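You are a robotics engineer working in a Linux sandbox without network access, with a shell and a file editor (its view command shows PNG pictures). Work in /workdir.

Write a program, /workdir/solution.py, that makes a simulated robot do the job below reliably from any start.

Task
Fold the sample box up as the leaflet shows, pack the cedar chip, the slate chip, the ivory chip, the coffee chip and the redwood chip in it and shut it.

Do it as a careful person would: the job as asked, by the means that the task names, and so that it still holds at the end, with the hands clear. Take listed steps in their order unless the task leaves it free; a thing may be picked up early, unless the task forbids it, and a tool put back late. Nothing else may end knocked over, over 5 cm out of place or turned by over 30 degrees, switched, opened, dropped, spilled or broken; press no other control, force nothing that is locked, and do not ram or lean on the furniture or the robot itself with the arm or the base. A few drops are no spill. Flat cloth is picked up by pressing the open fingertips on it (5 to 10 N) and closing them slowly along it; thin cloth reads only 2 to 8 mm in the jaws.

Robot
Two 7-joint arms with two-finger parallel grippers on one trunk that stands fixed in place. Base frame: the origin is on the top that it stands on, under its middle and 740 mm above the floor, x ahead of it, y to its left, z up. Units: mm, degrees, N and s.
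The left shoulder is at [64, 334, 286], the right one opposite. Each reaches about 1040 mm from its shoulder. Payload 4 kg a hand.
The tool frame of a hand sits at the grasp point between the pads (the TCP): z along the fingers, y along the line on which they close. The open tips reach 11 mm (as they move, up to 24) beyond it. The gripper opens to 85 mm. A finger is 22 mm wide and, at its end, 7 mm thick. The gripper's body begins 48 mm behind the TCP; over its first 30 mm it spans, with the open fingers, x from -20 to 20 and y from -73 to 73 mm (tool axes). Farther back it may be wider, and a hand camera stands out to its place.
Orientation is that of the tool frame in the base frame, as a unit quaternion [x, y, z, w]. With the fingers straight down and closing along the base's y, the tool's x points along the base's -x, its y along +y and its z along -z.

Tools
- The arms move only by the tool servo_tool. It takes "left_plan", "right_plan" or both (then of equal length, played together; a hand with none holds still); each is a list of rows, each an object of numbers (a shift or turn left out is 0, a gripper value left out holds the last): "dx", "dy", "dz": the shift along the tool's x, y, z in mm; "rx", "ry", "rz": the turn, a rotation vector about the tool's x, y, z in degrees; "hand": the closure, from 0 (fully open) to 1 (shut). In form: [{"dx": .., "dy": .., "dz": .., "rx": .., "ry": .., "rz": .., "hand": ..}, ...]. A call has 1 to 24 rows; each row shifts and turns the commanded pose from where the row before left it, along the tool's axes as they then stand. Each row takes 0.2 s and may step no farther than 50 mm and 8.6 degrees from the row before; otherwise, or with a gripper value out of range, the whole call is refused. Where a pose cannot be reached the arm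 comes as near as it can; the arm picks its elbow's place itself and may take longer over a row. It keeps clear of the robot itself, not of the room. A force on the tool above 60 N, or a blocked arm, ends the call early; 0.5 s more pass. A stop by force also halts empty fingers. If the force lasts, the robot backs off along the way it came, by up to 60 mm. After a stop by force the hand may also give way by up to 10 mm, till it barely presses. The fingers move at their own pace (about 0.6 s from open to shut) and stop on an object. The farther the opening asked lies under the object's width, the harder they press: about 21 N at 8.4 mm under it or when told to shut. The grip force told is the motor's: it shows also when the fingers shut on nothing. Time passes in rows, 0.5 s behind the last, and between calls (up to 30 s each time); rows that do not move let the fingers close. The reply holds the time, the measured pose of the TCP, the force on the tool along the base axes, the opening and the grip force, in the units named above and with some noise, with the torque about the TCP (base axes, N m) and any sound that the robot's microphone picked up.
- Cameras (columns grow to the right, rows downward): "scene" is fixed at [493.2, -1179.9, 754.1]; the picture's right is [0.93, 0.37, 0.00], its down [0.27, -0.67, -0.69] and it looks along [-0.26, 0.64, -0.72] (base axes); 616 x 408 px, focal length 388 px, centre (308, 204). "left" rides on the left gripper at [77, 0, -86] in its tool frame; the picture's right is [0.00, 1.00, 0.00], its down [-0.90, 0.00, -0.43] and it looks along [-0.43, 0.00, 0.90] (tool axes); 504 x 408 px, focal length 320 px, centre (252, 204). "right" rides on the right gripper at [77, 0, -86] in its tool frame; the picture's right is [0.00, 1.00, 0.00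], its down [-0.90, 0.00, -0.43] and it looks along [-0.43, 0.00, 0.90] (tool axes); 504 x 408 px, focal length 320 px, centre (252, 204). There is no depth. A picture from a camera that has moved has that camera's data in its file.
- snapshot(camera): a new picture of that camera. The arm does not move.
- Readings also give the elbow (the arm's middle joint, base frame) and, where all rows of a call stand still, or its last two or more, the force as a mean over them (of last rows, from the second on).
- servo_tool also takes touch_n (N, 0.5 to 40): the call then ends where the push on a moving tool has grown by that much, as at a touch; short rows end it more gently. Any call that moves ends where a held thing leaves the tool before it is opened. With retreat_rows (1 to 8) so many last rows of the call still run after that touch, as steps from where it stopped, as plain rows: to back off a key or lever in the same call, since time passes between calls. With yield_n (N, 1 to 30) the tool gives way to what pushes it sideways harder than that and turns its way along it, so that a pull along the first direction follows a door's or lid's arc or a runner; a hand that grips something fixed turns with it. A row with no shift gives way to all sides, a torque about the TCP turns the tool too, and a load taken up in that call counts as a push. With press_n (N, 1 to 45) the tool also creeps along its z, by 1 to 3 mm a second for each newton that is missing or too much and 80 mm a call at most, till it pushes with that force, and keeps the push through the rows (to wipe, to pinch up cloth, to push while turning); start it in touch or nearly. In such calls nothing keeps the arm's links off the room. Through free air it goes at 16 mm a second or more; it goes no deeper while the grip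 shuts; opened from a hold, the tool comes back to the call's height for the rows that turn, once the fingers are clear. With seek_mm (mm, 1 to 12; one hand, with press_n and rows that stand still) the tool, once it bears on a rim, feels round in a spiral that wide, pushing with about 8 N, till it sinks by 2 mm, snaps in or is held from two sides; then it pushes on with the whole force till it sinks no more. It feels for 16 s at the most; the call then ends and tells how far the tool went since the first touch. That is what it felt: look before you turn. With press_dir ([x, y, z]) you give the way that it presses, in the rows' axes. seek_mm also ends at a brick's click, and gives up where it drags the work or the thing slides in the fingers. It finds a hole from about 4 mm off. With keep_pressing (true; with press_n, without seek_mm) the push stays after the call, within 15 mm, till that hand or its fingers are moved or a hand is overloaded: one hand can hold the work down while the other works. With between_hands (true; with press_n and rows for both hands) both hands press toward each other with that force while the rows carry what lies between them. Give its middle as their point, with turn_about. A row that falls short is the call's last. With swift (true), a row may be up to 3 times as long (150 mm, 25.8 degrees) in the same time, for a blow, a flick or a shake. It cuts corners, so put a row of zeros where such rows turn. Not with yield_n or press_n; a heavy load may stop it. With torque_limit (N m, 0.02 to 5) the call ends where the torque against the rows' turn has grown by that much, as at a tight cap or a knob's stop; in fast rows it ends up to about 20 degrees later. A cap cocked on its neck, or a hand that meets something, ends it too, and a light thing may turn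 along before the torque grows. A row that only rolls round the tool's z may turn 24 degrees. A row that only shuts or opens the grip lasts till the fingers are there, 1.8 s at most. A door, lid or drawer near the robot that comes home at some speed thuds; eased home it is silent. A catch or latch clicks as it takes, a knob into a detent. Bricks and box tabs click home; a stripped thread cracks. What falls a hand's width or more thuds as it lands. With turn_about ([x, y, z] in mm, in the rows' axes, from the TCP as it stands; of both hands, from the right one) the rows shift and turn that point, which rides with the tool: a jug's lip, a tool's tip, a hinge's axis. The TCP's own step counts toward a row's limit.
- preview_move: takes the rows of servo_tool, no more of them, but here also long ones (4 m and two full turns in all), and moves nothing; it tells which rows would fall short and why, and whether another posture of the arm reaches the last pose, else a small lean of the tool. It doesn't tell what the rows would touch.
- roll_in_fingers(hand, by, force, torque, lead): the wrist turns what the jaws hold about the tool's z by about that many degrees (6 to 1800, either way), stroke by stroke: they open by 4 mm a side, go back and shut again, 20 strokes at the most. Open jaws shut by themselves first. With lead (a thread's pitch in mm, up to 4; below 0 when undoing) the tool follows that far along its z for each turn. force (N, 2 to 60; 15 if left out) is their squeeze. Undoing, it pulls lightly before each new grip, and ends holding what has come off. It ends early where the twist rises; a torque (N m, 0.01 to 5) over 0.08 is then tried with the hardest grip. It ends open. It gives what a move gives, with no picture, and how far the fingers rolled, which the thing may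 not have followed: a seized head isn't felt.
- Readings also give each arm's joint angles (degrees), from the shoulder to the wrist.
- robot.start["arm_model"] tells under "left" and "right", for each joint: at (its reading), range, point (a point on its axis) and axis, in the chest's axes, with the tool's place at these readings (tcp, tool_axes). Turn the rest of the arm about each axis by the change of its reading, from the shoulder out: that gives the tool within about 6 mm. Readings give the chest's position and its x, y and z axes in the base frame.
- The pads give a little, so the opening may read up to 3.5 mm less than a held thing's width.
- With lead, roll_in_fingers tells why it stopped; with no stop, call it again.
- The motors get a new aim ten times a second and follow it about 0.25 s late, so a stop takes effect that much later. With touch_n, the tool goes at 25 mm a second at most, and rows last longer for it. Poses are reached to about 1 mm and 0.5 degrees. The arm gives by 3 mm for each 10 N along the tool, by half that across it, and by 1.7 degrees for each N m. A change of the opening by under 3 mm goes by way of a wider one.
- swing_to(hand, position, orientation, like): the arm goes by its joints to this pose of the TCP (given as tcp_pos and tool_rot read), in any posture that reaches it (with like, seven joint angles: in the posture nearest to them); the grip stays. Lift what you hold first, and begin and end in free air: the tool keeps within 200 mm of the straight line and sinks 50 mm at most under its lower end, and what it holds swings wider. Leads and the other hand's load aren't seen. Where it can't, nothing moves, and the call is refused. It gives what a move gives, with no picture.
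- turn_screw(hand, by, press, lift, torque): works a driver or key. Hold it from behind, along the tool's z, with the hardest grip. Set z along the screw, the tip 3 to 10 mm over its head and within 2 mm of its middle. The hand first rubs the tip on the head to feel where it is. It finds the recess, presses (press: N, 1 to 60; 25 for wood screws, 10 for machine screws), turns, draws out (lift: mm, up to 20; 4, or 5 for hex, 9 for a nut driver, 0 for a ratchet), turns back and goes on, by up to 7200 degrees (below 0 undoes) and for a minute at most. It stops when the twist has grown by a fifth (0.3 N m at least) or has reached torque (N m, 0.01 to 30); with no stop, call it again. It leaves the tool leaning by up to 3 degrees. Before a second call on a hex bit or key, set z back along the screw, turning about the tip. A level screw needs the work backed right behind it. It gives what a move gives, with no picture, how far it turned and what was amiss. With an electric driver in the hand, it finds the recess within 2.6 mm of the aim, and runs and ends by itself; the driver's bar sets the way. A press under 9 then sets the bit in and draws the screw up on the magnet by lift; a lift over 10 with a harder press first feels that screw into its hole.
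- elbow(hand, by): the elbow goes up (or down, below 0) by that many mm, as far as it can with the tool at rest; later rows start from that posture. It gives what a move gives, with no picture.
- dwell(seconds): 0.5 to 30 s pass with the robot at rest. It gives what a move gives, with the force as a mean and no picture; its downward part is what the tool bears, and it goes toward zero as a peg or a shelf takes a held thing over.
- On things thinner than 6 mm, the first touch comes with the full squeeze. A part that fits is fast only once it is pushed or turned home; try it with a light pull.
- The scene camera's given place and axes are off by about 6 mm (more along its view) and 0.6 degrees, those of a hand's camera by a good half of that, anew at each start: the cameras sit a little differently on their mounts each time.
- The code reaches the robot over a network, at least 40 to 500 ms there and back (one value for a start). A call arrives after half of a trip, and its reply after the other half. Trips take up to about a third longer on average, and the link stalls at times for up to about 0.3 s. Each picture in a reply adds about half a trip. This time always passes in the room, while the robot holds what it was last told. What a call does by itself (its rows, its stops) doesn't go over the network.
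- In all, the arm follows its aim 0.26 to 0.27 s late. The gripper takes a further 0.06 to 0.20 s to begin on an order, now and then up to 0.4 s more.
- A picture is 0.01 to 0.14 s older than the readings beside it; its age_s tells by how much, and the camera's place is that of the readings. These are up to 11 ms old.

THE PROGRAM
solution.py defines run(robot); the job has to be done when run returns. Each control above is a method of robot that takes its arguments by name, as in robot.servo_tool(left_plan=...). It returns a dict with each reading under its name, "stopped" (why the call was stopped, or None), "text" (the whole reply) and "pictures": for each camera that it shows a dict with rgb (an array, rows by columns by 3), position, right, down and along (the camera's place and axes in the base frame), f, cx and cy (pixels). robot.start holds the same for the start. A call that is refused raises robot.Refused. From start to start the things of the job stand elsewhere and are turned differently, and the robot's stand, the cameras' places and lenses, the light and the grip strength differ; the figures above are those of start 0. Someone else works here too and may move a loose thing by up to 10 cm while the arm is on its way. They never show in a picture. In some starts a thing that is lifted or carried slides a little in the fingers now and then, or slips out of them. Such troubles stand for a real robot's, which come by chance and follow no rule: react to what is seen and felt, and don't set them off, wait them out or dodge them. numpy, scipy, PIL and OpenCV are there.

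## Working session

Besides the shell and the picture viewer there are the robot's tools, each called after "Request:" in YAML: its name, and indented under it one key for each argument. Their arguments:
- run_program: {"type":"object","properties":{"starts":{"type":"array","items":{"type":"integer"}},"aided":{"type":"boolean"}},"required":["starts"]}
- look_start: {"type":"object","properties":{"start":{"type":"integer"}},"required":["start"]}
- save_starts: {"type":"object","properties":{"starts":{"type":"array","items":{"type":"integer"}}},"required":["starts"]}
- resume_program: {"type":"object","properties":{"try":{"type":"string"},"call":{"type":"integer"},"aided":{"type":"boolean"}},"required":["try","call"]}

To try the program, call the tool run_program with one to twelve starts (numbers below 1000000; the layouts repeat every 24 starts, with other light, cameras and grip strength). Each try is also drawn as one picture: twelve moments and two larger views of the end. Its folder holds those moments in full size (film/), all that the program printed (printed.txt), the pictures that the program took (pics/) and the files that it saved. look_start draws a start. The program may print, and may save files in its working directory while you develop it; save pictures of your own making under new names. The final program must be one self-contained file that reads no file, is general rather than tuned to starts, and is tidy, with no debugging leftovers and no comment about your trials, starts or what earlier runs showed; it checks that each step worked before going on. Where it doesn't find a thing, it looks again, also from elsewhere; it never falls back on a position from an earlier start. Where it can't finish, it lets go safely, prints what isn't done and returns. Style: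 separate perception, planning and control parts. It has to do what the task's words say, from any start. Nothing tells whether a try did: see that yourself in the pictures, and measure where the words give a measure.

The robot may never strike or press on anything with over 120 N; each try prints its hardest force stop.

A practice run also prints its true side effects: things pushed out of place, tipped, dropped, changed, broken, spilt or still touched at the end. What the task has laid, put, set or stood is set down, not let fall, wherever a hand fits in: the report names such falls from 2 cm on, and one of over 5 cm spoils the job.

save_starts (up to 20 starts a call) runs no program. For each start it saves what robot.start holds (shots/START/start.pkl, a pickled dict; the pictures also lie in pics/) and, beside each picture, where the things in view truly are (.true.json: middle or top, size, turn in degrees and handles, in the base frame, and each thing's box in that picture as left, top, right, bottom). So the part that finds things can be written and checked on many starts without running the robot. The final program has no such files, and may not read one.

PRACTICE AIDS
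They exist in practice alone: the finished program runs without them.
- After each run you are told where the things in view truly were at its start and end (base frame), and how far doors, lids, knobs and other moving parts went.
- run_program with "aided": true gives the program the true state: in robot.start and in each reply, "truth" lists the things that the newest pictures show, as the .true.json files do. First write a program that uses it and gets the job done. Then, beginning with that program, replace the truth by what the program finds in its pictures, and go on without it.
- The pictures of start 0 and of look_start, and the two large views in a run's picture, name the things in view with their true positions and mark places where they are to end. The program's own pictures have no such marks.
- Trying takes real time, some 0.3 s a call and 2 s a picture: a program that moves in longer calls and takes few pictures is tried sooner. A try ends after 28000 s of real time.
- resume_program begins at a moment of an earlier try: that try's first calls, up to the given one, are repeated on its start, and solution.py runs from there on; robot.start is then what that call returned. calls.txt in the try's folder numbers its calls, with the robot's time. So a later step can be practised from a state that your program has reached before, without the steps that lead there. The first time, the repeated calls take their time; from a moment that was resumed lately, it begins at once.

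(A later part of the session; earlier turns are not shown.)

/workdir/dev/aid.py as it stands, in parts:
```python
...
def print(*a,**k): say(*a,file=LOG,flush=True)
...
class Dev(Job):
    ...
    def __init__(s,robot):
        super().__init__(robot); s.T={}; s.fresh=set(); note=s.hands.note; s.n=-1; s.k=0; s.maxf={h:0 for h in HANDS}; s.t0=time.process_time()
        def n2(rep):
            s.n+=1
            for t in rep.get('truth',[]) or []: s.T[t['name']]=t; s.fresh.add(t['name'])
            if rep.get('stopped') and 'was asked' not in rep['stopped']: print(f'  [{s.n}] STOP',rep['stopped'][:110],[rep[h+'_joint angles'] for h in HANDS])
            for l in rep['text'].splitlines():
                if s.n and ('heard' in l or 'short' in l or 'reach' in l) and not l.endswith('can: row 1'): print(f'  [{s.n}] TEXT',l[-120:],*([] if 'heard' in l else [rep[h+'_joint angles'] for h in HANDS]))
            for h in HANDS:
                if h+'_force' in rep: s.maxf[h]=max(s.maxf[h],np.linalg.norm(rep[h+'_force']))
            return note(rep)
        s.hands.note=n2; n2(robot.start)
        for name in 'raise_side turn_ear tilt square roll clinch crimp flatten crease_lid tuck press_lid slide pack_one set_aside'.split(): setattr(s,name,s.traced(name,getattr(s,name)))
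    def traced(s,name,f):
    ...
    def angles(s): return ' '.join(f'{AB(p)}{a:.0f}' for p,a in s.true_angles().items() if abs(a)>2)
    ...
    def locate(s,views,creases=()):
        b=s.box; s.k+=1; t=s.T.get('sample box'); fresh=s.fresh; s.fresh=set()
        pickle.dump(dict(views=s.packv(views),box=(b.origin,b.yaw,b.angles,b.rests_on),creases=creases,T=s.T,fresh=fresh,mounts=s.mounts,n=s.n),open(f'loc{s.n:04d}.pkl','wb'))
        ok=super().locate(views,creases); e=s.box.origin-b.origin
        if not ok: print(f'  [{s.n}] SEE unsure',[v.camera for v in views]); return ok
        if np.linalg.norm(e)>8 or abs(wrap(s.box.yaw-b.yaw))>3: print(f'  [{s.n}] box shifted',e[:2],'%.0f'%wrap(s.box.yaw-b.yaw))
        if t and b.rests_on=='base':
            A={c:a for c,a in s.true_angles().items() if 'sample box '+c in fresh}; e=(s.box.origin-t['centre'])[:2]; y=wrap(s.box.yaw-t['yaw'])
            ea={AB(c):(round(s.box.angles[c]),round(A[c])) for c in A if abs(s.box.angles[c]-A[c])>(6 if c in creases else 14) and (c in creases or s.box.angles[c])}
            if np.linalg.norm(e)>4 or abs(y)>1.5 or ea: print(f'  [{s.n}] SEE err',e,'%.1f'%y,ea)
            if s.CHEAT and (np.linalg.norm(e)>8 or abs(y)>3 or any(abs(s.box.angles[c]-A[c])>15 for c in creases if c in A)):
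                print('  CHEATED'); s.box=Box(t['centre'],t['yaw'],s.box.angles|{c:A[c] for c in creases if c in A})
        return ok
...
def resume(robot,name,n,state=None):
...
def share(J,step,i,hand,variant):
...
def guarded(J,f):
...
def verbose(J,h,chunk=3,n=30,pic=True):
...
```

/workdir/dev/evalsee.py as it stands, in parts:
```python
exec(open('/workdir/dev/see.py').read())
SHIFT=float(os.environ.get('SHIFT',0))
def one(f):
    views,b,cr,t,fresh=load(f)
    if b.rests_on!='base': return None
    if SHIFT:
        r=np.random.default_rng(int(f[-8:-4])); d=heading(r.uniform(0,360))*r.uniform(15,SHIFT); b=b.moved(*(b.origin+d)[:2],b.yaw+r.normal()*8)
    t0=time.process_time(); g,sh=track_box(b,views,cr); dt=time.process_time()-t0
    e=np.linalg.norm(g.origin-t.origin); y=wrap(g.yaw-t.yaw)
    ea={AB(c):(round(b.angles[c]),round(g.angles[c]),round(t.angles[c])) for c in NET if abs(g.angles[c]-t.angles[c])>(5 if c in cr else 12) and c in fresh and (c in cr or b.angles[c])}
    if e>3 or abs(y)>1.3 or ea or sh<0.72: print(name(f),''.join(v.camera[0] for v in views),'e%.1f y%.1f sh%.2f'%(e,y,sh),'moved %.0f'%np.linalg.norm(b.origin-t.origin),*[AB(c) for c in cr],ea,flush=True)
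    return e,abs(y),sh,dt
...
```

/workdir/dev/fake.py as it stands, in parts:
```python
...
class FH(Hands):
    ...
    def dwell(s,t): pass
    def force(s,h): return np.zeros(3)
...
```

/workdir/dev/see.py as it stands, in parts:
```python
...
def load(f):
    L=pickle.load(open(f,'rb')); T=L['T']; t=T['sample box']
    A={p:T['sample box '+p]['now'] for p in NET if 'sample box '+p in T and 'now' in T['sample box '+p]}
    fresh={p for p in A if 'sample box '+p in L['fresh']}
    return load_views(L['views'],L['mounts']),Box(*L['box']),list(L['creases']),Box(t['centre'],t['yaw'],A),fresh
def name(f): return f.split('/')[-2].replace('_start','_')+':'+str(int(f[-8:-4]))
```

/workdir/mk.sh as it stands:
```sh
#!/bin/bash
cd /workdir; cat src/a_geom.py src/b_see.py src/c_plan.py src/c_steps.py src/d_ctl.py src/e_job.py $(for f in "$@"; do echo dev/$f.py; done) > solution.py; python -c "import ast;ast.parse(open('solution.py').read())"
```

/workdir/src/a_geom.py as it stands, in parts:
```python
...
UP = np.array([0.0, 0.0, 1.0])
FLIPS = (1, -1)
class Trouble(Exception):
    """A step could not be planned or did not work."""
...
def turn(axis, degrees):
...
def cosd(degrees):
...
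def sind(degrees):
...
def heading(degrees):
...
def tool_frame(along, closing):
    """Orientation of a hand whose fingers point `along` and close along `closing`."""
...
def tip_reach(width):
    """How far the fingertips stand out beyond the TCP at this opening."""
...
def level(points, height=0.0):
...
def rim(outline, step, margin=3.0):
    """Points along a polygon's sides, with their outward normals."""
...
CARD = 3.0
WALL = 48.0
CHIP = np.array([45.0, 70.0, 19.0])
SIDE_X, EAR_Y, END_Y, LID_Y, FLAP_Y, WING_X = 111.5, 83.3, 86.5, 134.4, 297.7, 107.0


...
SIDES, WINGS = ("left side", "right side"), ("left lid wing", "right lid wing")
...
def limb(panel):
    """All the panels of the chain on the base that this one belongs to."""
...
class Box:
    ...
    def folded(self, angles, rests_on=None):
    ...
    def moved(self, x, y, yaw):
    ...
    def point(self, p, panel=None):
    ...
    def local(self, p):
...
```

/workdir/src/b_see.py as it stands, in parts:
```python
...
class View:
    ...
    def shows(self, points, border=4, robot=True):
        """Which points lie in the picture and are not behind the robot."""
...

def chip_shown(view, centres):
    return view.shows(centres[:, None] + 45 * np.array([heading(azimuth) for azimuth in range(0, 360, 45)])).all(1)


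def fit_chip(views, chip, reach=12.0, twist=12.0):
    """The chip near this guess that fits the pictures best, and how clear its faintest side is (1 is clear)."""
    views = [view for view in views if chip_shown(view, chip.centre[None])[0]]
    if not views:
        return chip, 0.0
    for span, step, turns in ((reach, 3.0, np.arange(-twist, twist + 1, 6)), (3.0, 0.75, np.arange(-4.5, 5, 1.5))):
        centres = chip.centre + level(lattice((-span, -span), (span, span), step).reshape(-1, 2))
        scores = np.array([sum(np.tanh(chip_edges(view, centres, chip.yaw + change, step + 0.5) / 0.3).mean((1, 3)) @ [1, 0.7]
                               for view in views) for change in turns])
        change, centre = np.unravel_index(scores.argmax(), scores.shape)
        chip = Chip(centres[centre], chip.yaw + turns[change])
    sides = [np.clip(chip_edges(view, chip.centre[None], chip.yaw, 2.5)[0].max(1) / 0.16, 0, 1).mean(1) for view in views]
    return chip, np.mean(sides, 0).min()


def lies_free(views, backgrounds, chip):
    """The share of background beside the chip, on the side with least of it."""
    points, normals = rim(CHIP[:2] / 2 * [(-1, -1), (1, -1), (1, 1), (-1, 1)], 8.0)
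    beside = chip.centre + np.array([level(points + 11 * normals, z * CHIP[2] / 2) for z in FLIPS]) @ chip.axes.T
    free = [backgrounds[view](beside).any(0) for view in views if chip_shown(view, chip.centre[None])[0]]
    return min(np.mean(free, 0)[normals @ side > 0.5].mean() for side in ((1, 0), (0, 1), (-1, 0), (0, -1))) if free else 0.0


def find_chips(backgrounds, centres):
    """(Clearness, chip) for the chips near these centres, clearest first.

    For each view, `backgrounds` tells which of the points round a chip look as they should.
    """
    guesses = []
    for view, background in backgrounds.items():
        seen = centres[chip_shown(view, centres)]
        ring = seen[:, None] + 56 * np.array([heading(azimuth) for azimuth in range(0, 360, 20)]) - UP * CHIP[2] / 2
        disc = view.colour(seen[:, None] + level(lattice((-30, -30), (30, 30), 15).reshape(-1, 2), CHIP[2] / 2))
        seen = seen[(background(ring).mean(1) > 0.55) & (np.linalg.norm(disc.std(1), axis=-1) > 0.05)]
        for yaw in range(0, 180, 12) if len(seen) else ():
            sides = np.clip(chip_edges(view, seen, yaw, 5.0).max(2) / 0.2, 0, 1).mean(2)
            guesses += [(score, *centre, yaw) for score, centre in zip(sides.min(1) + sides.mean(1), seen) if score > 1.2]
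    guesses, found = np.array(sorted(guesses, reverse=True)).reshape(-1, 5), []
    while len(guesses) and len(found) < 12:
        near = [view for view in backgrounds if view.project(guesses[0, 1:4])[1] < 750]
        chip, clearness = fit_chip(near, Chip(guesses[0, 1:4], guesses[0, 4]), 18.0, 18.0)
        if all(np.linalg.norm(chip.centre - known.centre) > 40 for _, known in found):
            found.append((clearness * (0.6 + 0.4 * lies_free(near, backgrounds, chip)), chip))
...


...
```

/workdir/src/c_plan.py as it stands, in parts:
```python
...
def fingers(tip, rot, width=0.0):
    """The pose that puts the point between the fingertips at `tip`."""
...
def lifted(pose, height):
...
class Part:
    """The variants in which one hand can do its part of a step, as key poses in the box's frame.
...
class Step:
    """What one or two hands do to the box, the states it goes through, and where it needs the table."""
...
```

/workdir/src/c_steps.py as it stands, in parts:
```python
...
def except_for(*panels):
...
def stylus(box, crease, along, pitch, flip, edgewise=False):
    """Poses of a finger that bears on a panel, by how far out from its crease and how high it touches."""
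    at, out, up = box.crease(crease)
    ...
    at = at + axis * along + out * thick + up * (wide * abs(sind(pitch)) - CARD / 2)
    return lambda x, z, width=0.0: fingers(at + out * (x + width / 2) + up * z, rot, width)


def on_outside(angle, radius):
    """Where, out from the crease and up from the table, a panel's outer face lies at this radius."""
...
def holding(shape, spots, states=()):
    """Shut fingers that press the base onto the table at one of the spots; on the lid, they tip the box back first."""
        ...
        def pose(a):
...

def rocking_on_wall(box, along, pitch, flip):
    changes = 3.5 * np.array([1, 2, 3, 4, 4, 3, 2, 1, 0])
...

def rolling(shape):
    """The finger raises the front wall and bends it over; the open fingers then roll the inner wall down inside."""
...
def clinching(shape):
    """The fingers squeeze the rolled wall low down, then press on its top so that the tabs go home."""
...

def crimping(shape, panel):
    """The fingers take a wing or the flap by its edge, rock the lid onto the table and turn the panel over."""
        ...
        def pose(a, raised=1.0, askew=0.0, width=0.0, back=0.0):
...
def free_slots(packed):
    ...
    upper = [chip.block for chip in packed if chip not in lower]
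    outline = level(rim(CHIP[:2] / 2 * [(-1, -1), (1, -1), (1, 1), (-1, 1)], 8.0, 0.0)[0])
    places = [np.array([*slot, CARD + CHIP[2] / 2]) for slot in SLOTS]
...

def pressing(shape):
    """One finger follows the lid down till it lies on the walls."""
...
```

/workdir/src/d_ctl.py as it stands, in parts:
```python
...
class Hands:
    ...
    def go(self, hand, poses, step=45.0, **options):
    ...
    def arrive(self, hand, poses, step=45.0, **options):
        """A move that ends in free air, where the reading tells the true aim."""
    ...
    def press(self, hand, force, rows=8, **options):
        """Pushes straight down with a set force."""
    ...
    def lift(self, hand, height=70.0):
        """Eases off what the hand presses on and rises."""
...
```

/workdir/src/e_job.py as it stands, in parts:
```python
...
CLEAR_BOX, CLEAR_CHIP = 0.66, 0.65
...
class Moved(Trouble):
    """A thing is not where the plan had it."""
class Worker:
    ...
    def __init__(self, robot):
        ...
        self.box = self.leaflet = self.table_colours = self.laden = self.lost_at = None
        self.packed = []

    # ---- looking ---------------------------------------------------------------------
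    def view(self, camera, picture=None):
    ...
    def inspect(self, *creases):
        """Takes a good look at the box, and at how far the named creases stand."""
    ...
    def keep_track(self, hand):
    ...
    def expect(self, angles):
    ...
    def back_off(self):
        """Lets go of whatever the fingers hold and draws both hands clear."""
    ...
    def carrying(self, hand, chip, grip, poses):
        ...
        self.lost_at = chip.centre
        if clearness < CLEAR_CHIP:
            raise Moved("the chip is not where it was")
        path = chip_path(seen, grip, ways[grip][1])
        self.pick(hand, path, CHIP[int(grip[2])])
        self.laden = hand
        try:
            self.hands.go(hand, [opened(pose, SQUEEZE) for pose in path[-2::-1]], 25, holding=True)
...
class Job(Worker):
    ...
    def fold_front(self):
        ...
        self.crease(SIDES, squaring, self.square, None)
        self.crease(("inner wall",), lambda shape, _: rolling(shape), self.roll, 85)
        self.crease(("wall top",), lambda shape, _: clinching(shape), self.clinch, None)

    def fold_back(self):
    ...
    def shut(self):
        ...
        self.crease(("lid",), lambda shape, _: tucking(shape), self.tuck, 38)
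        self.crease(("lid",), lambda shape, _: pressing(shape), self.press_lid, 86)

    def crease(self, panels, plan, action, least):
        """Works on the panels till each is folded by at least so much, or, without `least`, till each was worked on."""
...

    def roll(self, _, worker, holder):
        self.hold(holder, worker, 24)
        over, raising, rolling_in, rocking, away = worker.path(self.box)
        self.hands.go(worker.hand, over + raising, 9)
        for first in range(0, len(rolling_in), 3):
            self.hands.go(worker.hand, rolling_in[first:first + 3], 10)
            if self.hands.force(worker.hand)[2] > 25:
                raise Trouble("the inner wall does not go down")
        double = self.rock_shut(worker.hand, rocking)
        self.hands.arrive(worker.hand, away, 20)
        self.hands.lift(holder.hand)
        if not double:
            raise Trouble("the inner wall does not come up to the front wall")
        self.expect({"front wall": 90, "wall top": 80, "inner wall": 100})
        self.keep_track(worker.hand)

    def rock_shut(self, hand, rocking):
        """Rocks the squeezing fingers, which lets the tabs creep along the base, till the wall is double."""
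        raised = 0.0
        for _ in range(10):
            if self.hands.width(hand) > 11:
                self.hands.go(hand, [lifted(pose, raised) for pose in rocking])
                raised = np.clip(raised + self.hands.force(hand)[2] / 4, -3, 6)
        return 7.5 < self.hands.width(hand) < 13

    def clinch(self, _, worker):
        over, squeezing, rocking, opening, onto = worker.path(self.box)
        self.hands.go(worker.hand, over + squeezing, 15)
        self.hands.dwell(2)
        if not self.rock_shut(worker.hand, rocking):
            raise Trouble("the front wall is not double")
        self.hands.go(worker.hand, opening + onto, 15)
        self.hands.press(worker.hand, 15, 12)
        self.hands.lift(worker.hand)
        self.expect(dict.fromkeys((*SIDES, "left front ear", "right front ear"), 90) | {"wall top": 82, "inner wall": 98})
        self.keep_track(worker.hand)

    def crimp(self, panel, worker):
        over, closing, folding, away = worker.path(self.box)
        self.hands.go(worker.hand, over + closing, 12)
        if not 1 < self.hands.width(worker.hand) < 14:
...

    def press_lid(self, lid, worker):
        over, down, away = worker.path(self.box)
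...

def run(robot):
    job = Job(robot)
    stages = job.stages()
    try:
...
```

View /workdir/pics/a.png

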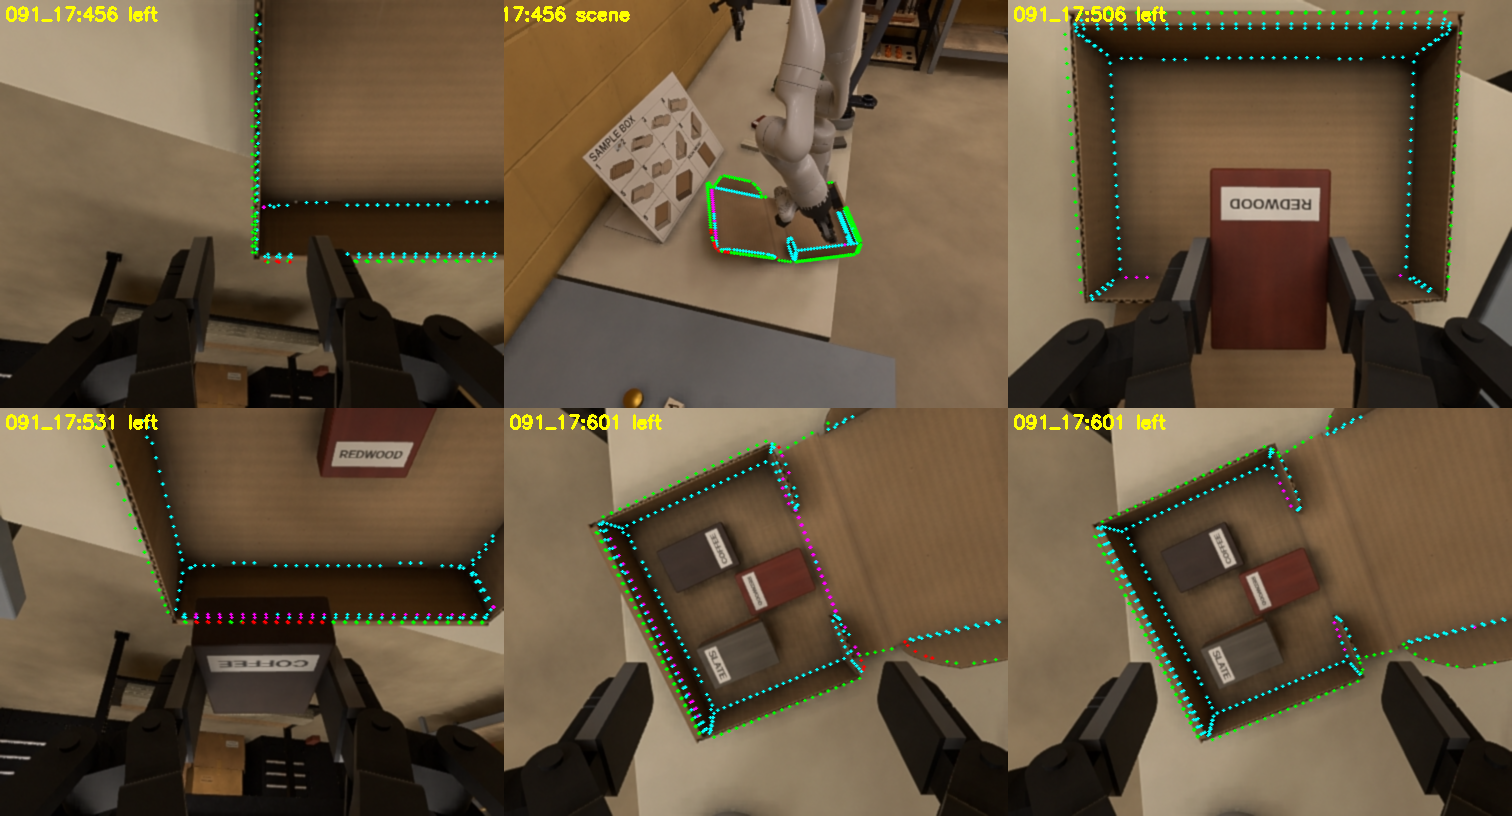

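```bash
cd /workdir
python - <<'E'
import re
p='src/c_steps.py'; t=open(p).read()
i=t.index('def pressing(shape):')
t=t[:i]+'''def closing_lid(shape):
    """The open fingers straddle the lid's edge, so that the flap is held in as it enters; then they press the lid home."""
    askew, width = 10, 55.0

    def path(box, along, pitch, flip):
        closing = box.axes[:, 1] * cosd(askew) + UP * sind(askew)
        rot = turn(closing, pitch) @ tool_frame(-UP + closing * closing[2], flip * closing)

        def on_lid(a, y):
            return box.point([along, y, WALL + CARD + (END_Y - y) * cosd(a) / sind(a) + 11 * abs(sind(pitch))])

        def astride(a, front):
            return fingers(on_lid(a, front + width * cosd(askew)) - closing * width / 2, rot, width)

        start = min(box.angles["lid"], 74) - 3
        entering = [astride(start, -90), astride(max(start, 68), -77), *(astride(a, -71) for a in (72, 76, 81))]
        leaving = [lifted(astride(81, -78), 3), lifted(astride(81, -78), 60)]
        above = fingers(on_lid(60, -28), rot)
        home = [fingers(on_lid(76, -30), rot), fingers(on_lid(86, -32), rot), fingers(on_lid(91, -37), rot)]
        return [lifted(entering[0], 80)], entering, leaving + [above] * 3, home, [lifted(home[-1], 15), lifted(home[-1], 150)]

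    return Step([Part(shape, path, itertools.product((-30, 0, 30), range(-30, 31, 10), FLIPS),
                      lambda along, pitch, flip: 0.3 * abs(pitch) + 0.1 * abs(along))], footing=[(0, -60)])
'''
open(p,'w').write(t)
p='src/e_job.py'; t=open(p).read()
i=t.index('    def press_lid(self'); j=t.index('\n\ndef run(robot)')
t=t[:i]+'''    def close_lid(self, lid, worker):
        over, entering, leaving, home, away = worker.path(self.box)
        self.hands.go(worker.hand, over + entering, 6)
        self.hands.arrive(worker.hand, leaving, 15)
        self.hands.go(worker.hand, home[:1], 15)
        if not self.hands.go(worker.hand, home[1:], 5, touch_n=14.0) or self.hands.aim[worker.hand][0][2] < home[1][0][2] - 4:
            self.hands.dwell(15)
            self.expect({"back wall": 90, lid: 90})
        self.hands.arrive(worker.hand, [lifted(self.hands.aim[worker.hand], 15), away[-1]], 15)
        self.inspect(lid)
'''+t[j:]
t=t.replace('lambda shape, _: pressing(shape), self.press_lid, 86','lambda shape, _: closing_lid(shape), self.close_lid, 86')
open(p,'w').write(t)
p='dev/aid.py'; t=open(p).read()
t=t.replace('tuck press_lid','tuck close_lid').replace("if t and b.rests_on=='base':","if t and b.rests_on=='base' and 'sample box' in fresh:")
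open(p,'w').write(t)
E
cat > dev/t2.py <<'E'
def run(robot):
    if robot.start['time_s']<900:
        J=resume(robot,'091_start6',261); a,b=('left',[0,0,1,-12]),('right',[0,68,300,24,1])
        st=rolling(J.box.moved(0,0,0)); verbose(J,a[0],chunk=24); H=J.hands; rs=J.rock_shut
        def rock(hand,rocking):
            r=rs(hand,rocking)
            for f in (15,25,32):
                if H.clicks>=2: break
                H.press(hand,f,10); J.view(hand)
                print('   press',f,J.box.local(H.pose(hand)[0]+H.pose(hand)[1][:,2]*tip_reach(H.width(hand))),'w%.1f'%H.width(hand),H.force(hand)@J.box.axes,J.angles()[:30],H.clicks)
            return r
        J.rock_shut=rock
        guarded(J,lambda:J.roll('x',share(J,st,0,*a),share(J,st,1,*b)))
    else:
        J=resume(robot,'091_start14',570); J.CHEAT=False; verbose(J,'left',chunk=1,n=99); verbose(J,'right',chunk=1,n=99)
        guarded(J,lambda:J.crease(("lid",), lambda shape, _: closing_lid(shape), J.close_lid, 86))
E
./mk.sh aid t2; sed -n '261p;570p' runs/091_start6/calls.txt; sed -n '570p' runs/091_start14/calls.txt
```

```text
261 622.1 s snapshot
570 1391.0 s snapshot
```

Request:
resume_program:
  try: "091_start6"
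  call: 261
  aided: true

```text
start 6: the program ran to its end; ended at 680 s after 34 calls; force stops 0; side effects: none; picture: runs/092_start6/film.png
truly, at the start (base frame, mm): sample box middle [204.0, -469.0, 2.0], turned 179.0 degrees; cedar chip middle [364.0, -170.0, 10.0], turned 81.0 degrees; slate chip middle [360.0, -3.0, 10.0], turned -80.0 degrees; ivory chip middle [244.0, -188.0, 10.0], turned 138.0 degrees; coffee chip middle [167.0, -73.0, 10.0], turned 65.0 degrees; redwood chip middle [103.0, -168.0, 10.0], turned 35.0 degrees; sample box left side middle [340.0, -471.0, 2.0], turned to 0.0 degrees (shut 90.0, open 0.0); sample box left front ear middle [341.0, -358.0, 2.0], turned to -0.0 degrees (shut 90.0, open 0.0); sample box left back ear middle [338.0, -581.0, 2.0], turned to 0.0 degrees (shut 90.0, open 0.0); green t-shirt middle [242.0, 154.0, 41.0], its own corners (two of the hem, then the upper outer ends) [[378.0, 110.0, 2.0], [242.0, 135.0, 1.0], [328.0, 231.0, 3.0], [312.0, 75.0, 1.0]], the middle of its top edge [102.0, 163.0, 9.0], 13% lying open; sample box front wall middle [206.0, -358.0, 2.0], turned to -0.0 degrees (shut 90.0, open 0.0); sample box left lid wing middle [327.0, -690.0, 2.0], turned to 0.0 degrees (shut 90.0, open 0.0); sample box back wall middle [203.0, -580.0, 2.0], turned to -0.0 degrees (shut 90.0, open 0.0); sample box wall top middle [206.0, -331.0, 2.0], turned to -0.0 degrees (shut 90.0, open 0.0); sample box inner wall middle [206.0, -304.0, 2.0], turned to -0.0 degrees (shut 90.0, open 0.0); sample box lid middle [201.0, -685.0, 2.0], turned to 0.0 degrees (shut 90.0, open 0.0)
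truly, at the end (base frame, mm): sample box middle [299.0, -374.0, 2.0], turned 180.0 degrees; cedar chip middle [364.0, -170.0, 10.0], turned 81.0 degrees; sample box inside top [299.0, -375.0, 3.0], turned 180.0 degrees; slate chip middle [360.0, -3.0, 10.0], turned -80.0 degrees; ivory chip middle [244.0, -188.0, 10.0], turned 138.0 degrees; coffee chip middle [167.0, -73.0, 10.0], turned 65.0 degrees; redwood chip middle [103.0, -168.0, 10.0], turned 35.0 degrees; sample box wall top middle [299.0, -290.0, 50.0], turned to 79.9 degrees (shut 90.0, open 0.0); sample box inner wall middle [299.0, -294.0, 27.0], turned to 99.1 degrees (shut 90.0, open 0.0); sample box front wall middle [299.0, -287.0, 26.0], turned to 89.5 degrees (shut 90.0, open 0.0); sample box back wall middle [298.0, -484.0, 2.0], turned to 0.1 degrees (shut 90.0, open 0.0); sample box left front ear middle [382.0, -291.0, 26.0], turned to 89.6 degrees (shut 90.0, open 0.0); sample box left back ear middle [422.0, -481.0, 26.0], turned to -27.7 degrees (shut 90.0, open 0.0); sample box left side middle [410.0, -374.0, 26.0], turned to 90.1 degrees (shut 90.0, open 0.0); sample box right back ear middle [174.0, -480.0, 26.0], turned to -27.7 degrees (shut 90.0, open 0.0); sample box right side middle [187.0, -373.0, 26.0], turned to 90.1 degrees (shut 90.0, open 0.0)
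truly, parts that move: sample box left side turns from 90 (shut) to 0 (open) degrees: 0 at the start, 0 to 153 on the way, 90.1 at the end; sample box left front ear turns from 90 (shut) to 0 (open) degrees: -0 at the start, -53.3 to 147.7 on the way, 89.6 at the end; sample box left back ear turns from 90 (shut) to 0 (open) degrees: 0 at the start, -53.3 to 0.3 on the way, -27.7 at the end; sample box front wall turns from 90 (shut) to 0 (open) degrees: -0 at the start, -0 to 90 on the way, 89.5 at the end; sample box left lid wing turns from 90 (shut) to 0 (open) degrees: 0 at the start, 0 to 0.6 on the way, 0.5 at the end; sample box back wall turns from 90 (shut) to 0 (open) degrees: -0 at the start, -2.8 to 0.4 on the way, 0.1 at the end; sample box wall top turns from 90 (shut) to 0 (open) degrees: -0 at the start, -0 to 97.7 on the way, 79.9 at the end; sample box inner wall turns from 90 (shut) to 0 (open) degrees: -0 at the start, -0 to 106.7 on the way, 99.1 at the end
DONE
calls 295 cpu 2 fw90 wt80 iw99 rs90 rfe90 rbe-28 ls90 lfe90 lbe-28
```

```bash
cd /workdir; ls runs | tail -3; cat runs/092_start6/log.txt | cut -c1-200
```

```text
091_start6
091_start9
092_start6
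[261] roll x ('l', [0, 0, 1, -12]) ('r', [0, 68, 300, 24, 1])
   [268] [ -0.3 -72.5  55.8] w48.4 [0.1 0.8 3.9] fw87 wt78 iw10 rs88 rfe90 rbe-
   [270] [ -0.6 -68.2  35.4] w41.4 [ 1.9 -4.8 10.3] fw89 wt98 iw17 rs90 rfe90 rbe-
  [271] STOP stopped in row 3 (left hand): the held thing left the tool; the commanded pose is now the measured one [[65.8, 65.6, -10.2, 46.0, 10.0, 68.7, 107.0], [-37.4, 40.4, -0.4, 119.4, -13.4, 43.
   [272] [ -1.7 -71.8  16.9] w31.5 [-0.   2.   1.4] fw89 wt97 iw48 rs90 rfe90 rbe-
   [274] [ -1.2 -77.4  13.8] w22.2 [-2.4 12.   3.4] fw89 wt96 iw63 rs90 rfe90 rbe-
   [276] [ -1.2 -77.8  13.8] w22.2 [-2.2 10.5  5.2] fw89 wt95 iw64 rs90 rfe90 rbe-
   [278] [ -1.1 -78.   14. ] w21.9 [-2.7 10.5  4.2] fw89 wt95 iw65 rs90 rfe90 rbe-
   [280] [ -0.1 -81.4  15.9] w18.2 [-0.6  5.9  6.4] fw89 wt84 iw81 rs90 rfe90 rbe-
   [282] [  0.  -82.1  16.2] w17.0 [0.9 4.8 7.3] fw89 wt79 iw88 rs90 rfe90 rbe-
   [284] [  0.7 -83.8  17.5] w12.8 [-0.4  3.3  5.1] fw89 wt71 iw103 rs90 rfe90 rbe
   [286] [  0.4 -85.4  15.9] w9.3 [0.3 4.  3.5] fw90 wt74 iw107 rs90 rfe90 rbe
   press 15 [  0.4 -85.3  15.7] w9.5 [ 1.3 -1.6 15.3] fw90 wt75 iw106 rs90 rfe90 rbe 0
  [289] TEXT heard: click, click
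   press 25 [  0. -85.  15.] w9.5 [ 3.3 -6.7 25.9] fw90 wt80 iw100 rs90 rfe90 rbe 2
   [292] [  0.9 -83.4  92.5] w29.5 [-0.9 -0.  -0.8] fw90 wt80 iw99 rs90 rfe90 rbe-
    -> F 27 28 | fw90 wt80 iw99 rs90 rfe90 rbe-28 ls90 lfe90 lbe-28
```

```bash
cd /workdir
cp -r src /tmp/src_091
python - <<'E'
p='src/c_steps.py'; t=open(p).read()
t=t.replace('''    return lambda x, z, width=0.0: fingers(at + out * (x + width / 2) + up * z, rot, width)
''','''
    def pose(x, z, width=0.0, tilt=0.0):
        lean = turn(np.cross(up, out), tilt)
        return fingers(at + out * x + up * z + lean @ out * width / 2, lean @ rot, width)

    return pose
''')
i=t.index('def rocking_on_wall'); j=t.index('def crimping')
t=t[:i]+'''def bending_over(box, along, pitch, flip, first_pitch):
    """A finger raises the front wall by the inner wall and bends that over; then the fingers spread."""
    start, bent = np.clip(box.angles["front wall"], 14, 70), box.angles["wall top"] + box.angles["inner wall"]

    def behind(wall, bend, back=0):
        pose = stylus(box, "front wall", along, np.interp(wall, [start, 80], [first_pitch, pitch]), flip)
        a, x, z = wall + bend, WALL * cosd(wall) + back, WALL * sind(wall)
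        if a < 95:
            return pose(x + 51 * cosd(a) + 5, max(z + 51 * sind(a) - np.interp(a, [22, 65, 90], [28, 14, 9]), 7))
        out, up = on_outside(a, np.interp(a, [90, 140], [43, 38]))
        return pose(x + out - 3.5, z + up)

    pose, bent = stylus(box, "front wall", along, pitch, flip), max(bent, 0)
    return ([behind(start, bent, 16)] + [behind(wall, bent) for wall in (*np.linspace(start, 75, 6), 85, 92)]
            + [behind(90, max(bend, bent)) for bend in (15, 30, 45, 60, 75, 88)]
            + [pose(-43, 53, width) for width in (8, 16, 24, 32, 40, 48)] + [pose(-43, 45, 48), pose(-43, 37, 43)])


def catching(box, along, pitch, flip):
    """For a wall that has sprung back: one finger keeps the inner wall down while the other pushes the wall upright."""
    pose, start = stylus(box, "front wall", along, pitch, flip), max(box.angles["front wall"], 10)
    if start > 75:
        return [pose(-43, 53, 48), pose(-43, 37, 43)]
    upright = [pose(WALL * cosd(a) + 1, max(WALL * sind(a) - 8, 7)) for a in np.linspace(start, 90, 7)]
    return ([pose(WALL * cosd(start) + 18, 7)] + upright + upright[-1:] * 30 + [pose(45, 30), pose(45, 100)]
            + [pose(-10, 100, 70, 18), pose(-10, 51, 70, 18)] + [pose(-12, 51, width, 18) for width in (60, 50)]
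            + [pose(x, 51, 40, 18) for x in (-19, -31, -43)] + [pose(-43, 42, 39, 6), pose(-43, 35, 39)])


def rolling(shape):
    """The open fingers roll the inner wall down inside the front wall, squeeze the two together and press the tabs home."""
    def path(box, along, pitch, flip, first_pitch):
        pose, sways = stylus(box, "front wall", along, pitch, flip), 3.5 * np.array([1, 2, 3, 4, 4, 3, 2, 1, 0])
        sprung = box.angles["wall top"] + box.angles["inner wall"] > 75
        raising = catching(box, along, pitch, flip) if sprung else bending_over(box, along, pitch, flip, first_pitch)
        down = [pose(-43, 28, 39), pose(-41, 20, 36), pose(-38, 14, 33)]
        shut = [pose(-5 - width, 8, width) for width in (27, 21, 15, 9)] + [pose(-10.5, 8)] * 4
        rocking = [stylus(box, "front wall", along, pitch + sway, flip)(-8, 10) for sway in (*-sways, *sways)]
        return ([lifted(raising[0], 80)], raising, down + shut, rocking,
                [pose(-25.5, 12, 30)] * 3 + [pose(-25.5, 100, 30)], [pose(-10.5, 80)] * 3 + [pose(-10.5, 57)])

    variants = itertools.product(range(-75, 76, 25), range(-20, 21, 10), FLIPS, (-25, -12, 0, 12, 25))
    work = Part(shape, path, [v for v in variants if abs(v[1] - v[3]) < 30],
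                lambda along, pitch, flip, first: 0.7 * abs(pitch) + 0.3 * abs(first) + 0.1 * abs(along),
                [(shape, except_for("front wall", "left front ear", "right front ear"))], keys=16)
    states = [shape.folded({"front wall": 90, "wall top": min(a, 90), "inner wall": max(a - 90, 0)}) for a in (30, 60, 90, 135)]
    hold = holding(shape, itertools.product(range(-75, 76, 25), (35, 68)), [shape, *states])
    return Step([work, hold], states[:1], [(-60, -END_Y), (60, -END_Y)], lambda work, hold: 0.4 * abs(hold[0] - work[0]))


'''+t[j:]
open(p,'w').write(t)

p='src/e_job.py'; t=open(p).read()
t=t.replace('''self.roll, 85)
        self.crease(("wall top",), lambda shape, _: clinching(shape), self.clinch, None)
''','''self.roll, None)
''')
i=t.index('    def roll(self'); j=t.index('    def crimp(self')
t=t[:i]+'''    def roll(self, _, worker, holder):
        hand, hands = worker.hand, self.hands
        self.hold(holder, worker, 24)
        over, raising, rolling_in, rocking, away, onto = worker.path(self.box)
        hands.go(hand, over + raising[:-2], 9)
        rolling_in = raising[-2:] + rolling_in
        for first in range(0, len(rolling_in), 3):
            hands.go(hand, rolling_in[first:first + 3], 10)
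            if hands.force(hand)[2] > 25:
                raise Trouble("the inner wall does not go down")
        self.rock_shut(hand, rocking)
        home = self.press_tabs(hand, 22, 28)
        hands.arrive(hand, away, 20)
        if not home:
            hands.go(hand, onto, 15)
            home = self.press_tabs(hand, 15, 22)
            hands.lift(hand)
        hands.lift(holder.hand)
        if not home:
            raise Trouble("the tabs did not click home")
        upright = dict.fromkeys((*SIDES, "left front ear", "right front ear", "front wall"), 90)
        self.expect(upright | {"wall top": 81, "inner wall": 99})
        self.keep_track(hand)

    def rock_shut(self, hand, rocking):
        """Rocks the squeezing fingers, which lets the tabs creep along the base, till the wall is double."""
        raised = 0.0
        for _ in range(12):
            if self.hands.width(hand) > 11:
                self.hands.go(hand, [lifted(pose, raised) for pose in rocking])
                raised = np.clip(raised + self.hands.force(hand)[2] / 4, -3, 6)
        if not 7.5 < self.hands.width(hand) < 13:
            raise Trouble("the inner wall does not come up to the front wall")

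    def press_tabs(self, hand, *forces):
        """Presses harder and harder till both tabs have been heard to click; False if they have not."""
        for force in forces:
            if self.hands.clicks < 2:
                self.hands.press(hand, force, 12)
        return self.hands.clicks >= 2

'''+t[j:]
t=t.replace('''        if clearness < CLEAR_CHIP:
            raise Moved("the chip is not where it was")
''','''        if clearness < CLEAR_CHIP:
            if all(np.linalg.norm(chip.centre - place) > 6 for place in self.doubted):
                self.doubted.append(chip.centre)
                raise Moved("the chip is not to be seen where it was")
            seen = chip
''').replace("        self.packed = []\n","        self.packed, self.doubted = [], []\n")
open(p,'w').write(t)

p='src/b_see.py'; t=open(p).read()
t=t.replace('''def chip_shown(view, centres):
    return view.shows(centres[:, None] + 45 * np.array([heading(azimuth) for azimuth in range(0, 360, 45)])).all(1)
''','''def chip_shown(view, chip):
    return view.shows(chip.centre + level(CHIP_OUTLINE) @ chip.axes.T).all()
''').replace("if chip_shown(view, chip.centre[None])[0]]","if chip_shown(view, chip)]")
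t=t.replace('''        seen = centres[chip_shown(view, centres)]
        ring = seen[:, None] + 56 * np.array([heading(azimuth) for azimuth in range(0, 360, 20)]) - UP * CHIP[2] / 2
''','''        seen = centres[view.shows(centres[:, None] + 38 * circle[::2]).all(1)]
        ring = seen[:, None] + 56 * circle - UP * CHIP[2] / 2
''').replace('''    guesses = []
    for view, background in''','''    guesses, circle = [], np.array([heading(azimuth) for azimuth in range(0, 360, 20)])
    for view, background in''')
t=t.replace("rim(CHIP[:2] / 2 * [(-1, -1), (1, -1), (1, 1), (-1, 1)], 8.0)","rim(CHIP_OUTLINE, 8.0)")
open(p,'w').write(t)
p='src/c_steps.py'; t=open(p).read()
t=t.replace("rim(CHIP[:2] / 2 * [(-1, -1), (1, -1), (1, 1), (-1, 1)], 8.0, 0.0)","rim(CHIP_OUTLINE, 8.0, 0.0)")
open(p,'w').write(t)
p='src/a_geom.py'; t=open(p).read()
t=t.replace("CHIP = np.array([45.0, 70.0, 19.0])\n","CHIP = np.array([45.0, 70.0, 19.0])\nCHIP_OUTLINE = CHIP[:2] / 2 * [(-1, -1), (1, -1), (1, 1), (-1, 1)]\n")
open(p,'w').write(t)
p='dev/aid.py'; t=open(p).read()
t=t.replace('roll clinch crimp','roll crimp')
open(p,'w').write(t)
E
grep -n "chip_shown\|clinch" src/*.py dev/fake.py dev/aid.py
cat > dev/t2.py <<'E'
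def run(robot):
    J=resume(robot,'091_start6',261); J.CHEAT=False; a,b=('left',[0,0,1,-12]),('right',[0,68,300,24,1])
    st=rolling(J.box.moved(0,0,0)); H=J.hands; rs=J.rock_shut
    def rock(hand,rocking):
        J.rock_shut=rs; J.view(hand); print('jam',H.width(hand),J.angles()); raise Trouble('forced')
    J.rock_shut=rock
    def f():
        try: J.roll('x',share(J,st,0,*a),share(J,st,1,*b))
        except Trouble as t:
            print(t); J.back_off(); J.inspect(*limb('inner wall')); print('seen',[round(J.box.angles[p]) for p in limb('inner wall')],J.angles())
        verbose(J,'left',chunk=24); 
        J.crease(("inner wall",), lambda shape, _: rolling(shape), J.roll, None)
    guarded(J,f)
E
./mk.sh aid t2
```

```text
src/b_see.py:433:def chip_shown(view, chip):
src/b_see.py:439:    views = [view for view in views if chip_shown(view, chip)]
src/b_see.py:456:    free = [backgrounds[view](beside).any(0) for view in views if chip_shown(view, chip)]
```

Request:
resume_program:
  try: "091_start6"
  call: 261
  aided: true

```text
start 6: the program ran to its end; ended at 758 s after 64 calls; force stops 0; side effects: none; picture: runs/093_start6/film.png
truly, at the start (base frame, mm): sample box middle [204.0, -469.0, 2.0], turned 179.0 degrees; cedar chip middle [364.0, -170.0, 10.0], turned 81.0 degrees; slate chip middle [360.0, -3.0, 10.0], turned -80.0 degrees; ivory chip middle [244.0, -188.0, 10.0], turned 138.0 degrees; coffee chip middle [167.0, -73.0, 10.0], turned 65.0 degrees; redwood chip middle [103.0, -168.0, 10.0], turned 35.0 degrees; sample box left side middle [340.0, -471.0, 2.0], turned to 0.0 degrees (shut 90.0, open 0.0); sample box left front ear middle [341.0, -358.0, 2.0], turned to -0.0 degrees (shut 90.0, open 0.0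); sample box left back ear middle [338.0, -581.0, 2.0], turned to 0.0 degrees (shut 90.0, open 0.0); green t-shirt middle [242.0, 154.0, 41.0], its own corners (two of the hem, then the upper outer ends) [[378.0, 110.0, 2.0], [242.0, 135.0, 1.0], [328.0, 231.0, 3.0], [312.0, 75.0, 1.0]], the middle of its top edge [102.0, 163.0, 9.0], 13% lying open; sample box front wall middle [206.0, -358.0, 2.0], turned to -0.0 degrees (shut 90.0, open 0.0); sample box left lid wing middle [327.0, -690.0, 2.0], turned to 0.0 degrees (shut 90.0, open 0.0); sample box back wall middle [203.0, -580.0, 2.0], turned to -0.0 degrees (shut 90.0, open 0.0); sample box wall top middle [206.0, -331.0, 2.0], turned to -0.0 degrees (shut 90.0, open 0.0); sample box inner wall middle [206.0, -304.0, 2.0], turned to -0.0 degrees (shut 90.0, open 0.0); sample box lid middle [201.0, -685.0, 2.0], turned to 0.0 degrees (shut 90.0, open 0.0)
truly, at the end (base frame, mm): sample box middle [300.0, -376.0, 2.0], turned 180.0 degrees; cedar chip middle [364.0, -170.0, 10.0], turned 81.0 degrees; sample box inside top [300.0, -378.0, 3.0], turned 180.0 degrees; slate chip middle [360.0, -3.0, 10.0], turned -80.0 degrees; ivory chip middle [244.0, -188.0, 10.0], turned 138.0 degrees; coffee chip middle [167.0, -73.0, 10.0], turned 65.0 degrees; redwood chip middle [103.0, -168.0, 10.0], turned 35.0 degrees; sample box wall top middle [301.0, -293.0, 50.0], turned to 80.2 degrees (shut 90.0, open 0.0); sample box inner wall middle [301.0, -297.0, 27.0], turned to 98.8 degrees (shut 90.0, open 0.0); sample box front wall middle [301.0, -289.0, 26.0], turned to 89.5 degrees (shut 90.0, open 0.0); sample box back wall middle [299.0, -487.0, 2.0], turned to 0.1 degrees (shut 90.0, open 0.0); sample box left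 side middle [412.0, -377.0, 26.0], turned to 89.9 degrees (shut 90.0, open 0.0); sample box right side middle [189.0, -375.0, 26.0], turned to 89.9 degrees (shut 90.0, open 0.0); sample box left back ear middle [424.0, -484.0, 25.0], turned to -27.7 degrees (shut 90.0, open 0.0); sample box right back ear middle [175.0, -482.0, 25.0], turned to -27.7 degrees (shut 90.0, open 0.0); sample box lid middle [299.0, -593.0, 2.0], turned to -0.1 degrees (shut 90.0, open 0.0)
truly, parts that move: sample box left side turns from 90 (shut) to 0 (open) degrees: 0 at the start, 0 to 90.2 on the way, 89.9 at the end; sample box left front ear turns from 90 (shut) to 0 (open) degrees: -0 at the start, -0 to 103.8 on the way, 89.6 at the end; sample box left back ear turns from 90 (shut) to 0 (open) degrees: 0 at the start, -27.8 to 0 on the way, -27.7 at the end; sample box front wall turns from 90 (shut) to 0 (open) degrees: -0 at the start, -0 to 91 on the way, 89.5 at the end; sample box left lid wing turns from 90 (shut) to 0 (open) degrees: 0 at the start, 0 to 0 on the way, 0 at the end; sample box back wall turns from 90 (shut) to 0 (open) degrees: -0 at the start, -0.2 to 0.2 on the way, 0.1 at the end; sample box wall top turns from 90 (shut) to 0 (open) degrees: -0 at the start, -0 to 97.8 on the way, 80.2 at the end; sample box inner wall turns from 90 (shut) to 0 (open) degrees: -0 at the start, -0 to 107.9 on the way, 98.8 at the end
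DONE
calls 325 cpu 10 fw90 wt80 iw99 rs90 rfe90 rbe-28 ls90 lfe90 lbe-28
```

```bash
cd /workdir; cat runs/093_start6/log.txt | cut -c1-200
```

```text
[261] roll x ('l', [0, 0, 1, -12]) ('r', [0, 68, 300, 24, 1])
jam 22.6 fw89 wt94 iw66 rs90 rfe90 rbe-28 ls90 lfe90 lbe-28
forced
  [283] SEE err [0.5 1.5] 0.5 {'wt': (44, 54), 'iw': (54, 35)}
seen [51, 44, 54] fw50 wt54 iw35 rs90 rfe87 rbe-28 ls90 lfe87 lbe-28
  [294] SEE err [-2.  -2.5] 0.4 {'wt': (38, 54), 'iw': (53, 35)}
[294] roll inner wall ('l', [0, 0, 1, 0]) ('r', [0, 35, 320, 24, 1])
  [298] SEE err [-2.6 -2.8] 0.5 {'wt': (35, 54), 'iw': (53, 35)}
   [301] [ -0.4 -99.5  39.8] w0.0 [ -0.2 -11.9   3. ] fw91 wt54 iw35 rs90 rfe104 rbe
   [304] [ -1.2 -70.1  45.4] w41.1 [-0.3 -2.6  2.1] fw87 wt59 iw38 rs90 rfe89 rbe-
   [306] [ -0.7 -71.   27.5] w40.0 [-0.5 -0.8  1.2] fw86 wt81 iw49 rs90 rfe89 rbe-
  [307] STOP stopped in row 3 (left hand): the held thing left the tool; the commanded pose is now the measured one [[69.7, 65.7, 1.5, 45.7, -1.5, 68.4, 112.1], [-28.9, 40.4, -2.4, 119.4, -5.2, 43.5, 
   [308] [ -0.5 -74.9  10.9] w28.0 [ 0.4 -0.9 -2.2] fw89 wt96 iw58 rs90 rfe90 rbe-
   [310] [ -0.5 -79.   12.1] w21.8 [-0.5  6.6 -1. ] fw89 wt90 iw72 rs90 rfe90 rbe-
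   [312] [ -0.5 -79.3  12.1] w21.2 [-1.1  3.1  0.3] fw89 wt89 iw73 rs90 rfe90 rbe-
   [314] [ -0.5 -79.4  12.1] w21.2 [-0.8  3.2  0.3] fw89 wt89 iw74 rs90 rfe90 rbe-
   [316] [  0.2 -83.8  14.7] w14.1 [ 1.5 -2.   5.7] fw89 wt72 iw100 rs90 rfe90 rbe
   [318] [ -0.4 -86.3  13.2] w9.2 [ 0.8 -1.5  2.5] fw90 wt72 iw108 rs90 rfe90 rbe
  [320] TEXT heard: click, click
   [322] [  0.4 -83.2  90.1] w30.4 [ 0.2  0.2 -0.7] fw90 wt80 iw99 rs90 rfe90 rbe-
    -> F 30 27 | fw90 wt80 iw99 rs90 rfe90 rbe-28 ls90 lfe90 lbe-28
```

```bash
cd /workdir; sed -i 's/for a in np.linspace(start, 90, 7)\]/for a in np.linspace(start, 86, 7)]/' src/c_steps.py
python - <<'E'
p='dev/see.py'; t=open(p).read()
t=t.replace("    return load_views","    if 'sample box' in L['fresh']: fresh.add('base')\n    return load_views")
open(p,'w').write(t)
p='dev/evalsee.py'; t=open(p).read()
t=t.replace("if b.rests_on!='base': return None","if b.rests_on!='base' or 'base' not in fresh: return None")
open(p,'w').write(t)
E
time python dev/evalsee.py '091_start*' > /tmp/e0.txt; tail -1 /tmp/e0.txt; wc -l /tmp/e0.txt; awk '{e=substr($3,2); if (e+0>3.5) print}' /tmp/e0.txt | cut -c1-120
```

```text
433 [[0.27, 0.03, 0.83, 0.07], [1.05, 0.28, 0.94, 0.12], [4.48, 0.63, 1.0, 2.87]] cpu 228
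51 /tmp/e0.txt
091_17:431 sl e3.8 y0.3 sh1.00 moved 1 {}
091_17:451 sl e3.8 y0.6 sh0.99 moved 1 {}
091_17:456 sl e8.1 y0.9 sh0.89 moved 1 {}
091_17:463 sl e4.0 y0.2 sh0.93 moved 0 {}
091_17:506 sl e6.4 y0.2 sh0.94 moved 2 {}
091_17:531 sl e6.4 y1.1 sh0.91 moved 6 {}
091_17:554 sl e5.5 y-0.0 sh0.90 moved 6 {}
091_17:582 sl e6.1 y0.1 sh0.89 moved 6 {}
091_17:601 ls e7.3 y-0.3 sh0.93 moved 6 {}
091_17:623 ls e7.3 y-0.4 sh0.93 moved 7 {}
091_17:644 sl e7.0 y0.2 sh0.89 moved 7 {'rlw': (71, 75, 60)}
091_17:652 sl e6.5 y-0.6 sh0.95 moved 7 {'rlw': (75, 79, 60)}
091_17:700 sr e5.3 y-0.1 sh0.99 moved 1 {}
091_4:633 ls e6.1 y0.1 sh0.92 moved 6 {}
091_4:665 ls e6.5 y0.0 sh0.92 moved 6 {}
091_4:692 ls e6.6 y0.2 sh0.92 moved 6 {}
091_4:720 ls e7.3 y0.3 sh0.91 moved 7 {'lf': (102, 105, 92)}
091_4:746 ls e7.4 y0.3 sh0.91 moved 7 {'lf': (105, 106, 92)}
091_4:773 ls e7.3 y0.3 sh0.92 moved 7 {'lf': (106, 106, 92)}
091_4:801 ls e7.3 y0.3 sh0.91 moved 7 {'lf': (106, 106, 92)}
091_4:829 ls e7.3 y0.2 sh0.91 moved 7 {'lf': (106, 106, 92)}
091_4:855 ls e7.3 y0.2 sh0.91 moved 7 {'lf': (106, 106, 92)}
091_6:278 sl e27.6 y0.2 sh0.84 moved 2 {'fw': (90, 90, 51), 'wt': (80, 80, 53), 'iw': (100, 100, 63)}
091_6:282 sl e27.4 y-0.1 sh0.84 moved 0 {'fw': (90, 90, 51), 'wt': (80, 80, 53), 'iw': (100, 100, 63)}
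091_6:292 ls e43.0 y0.6 sh0.78 moved 35 fw wt iw {'fw': (90, 73, 17), 'iw': (100, 70, 63)}
091_9:312 sr e3.6 y0.4 sh0.86 moved 2 {}
real	2m3.271s
user	3m59.633s
sys	0m3.466s
```

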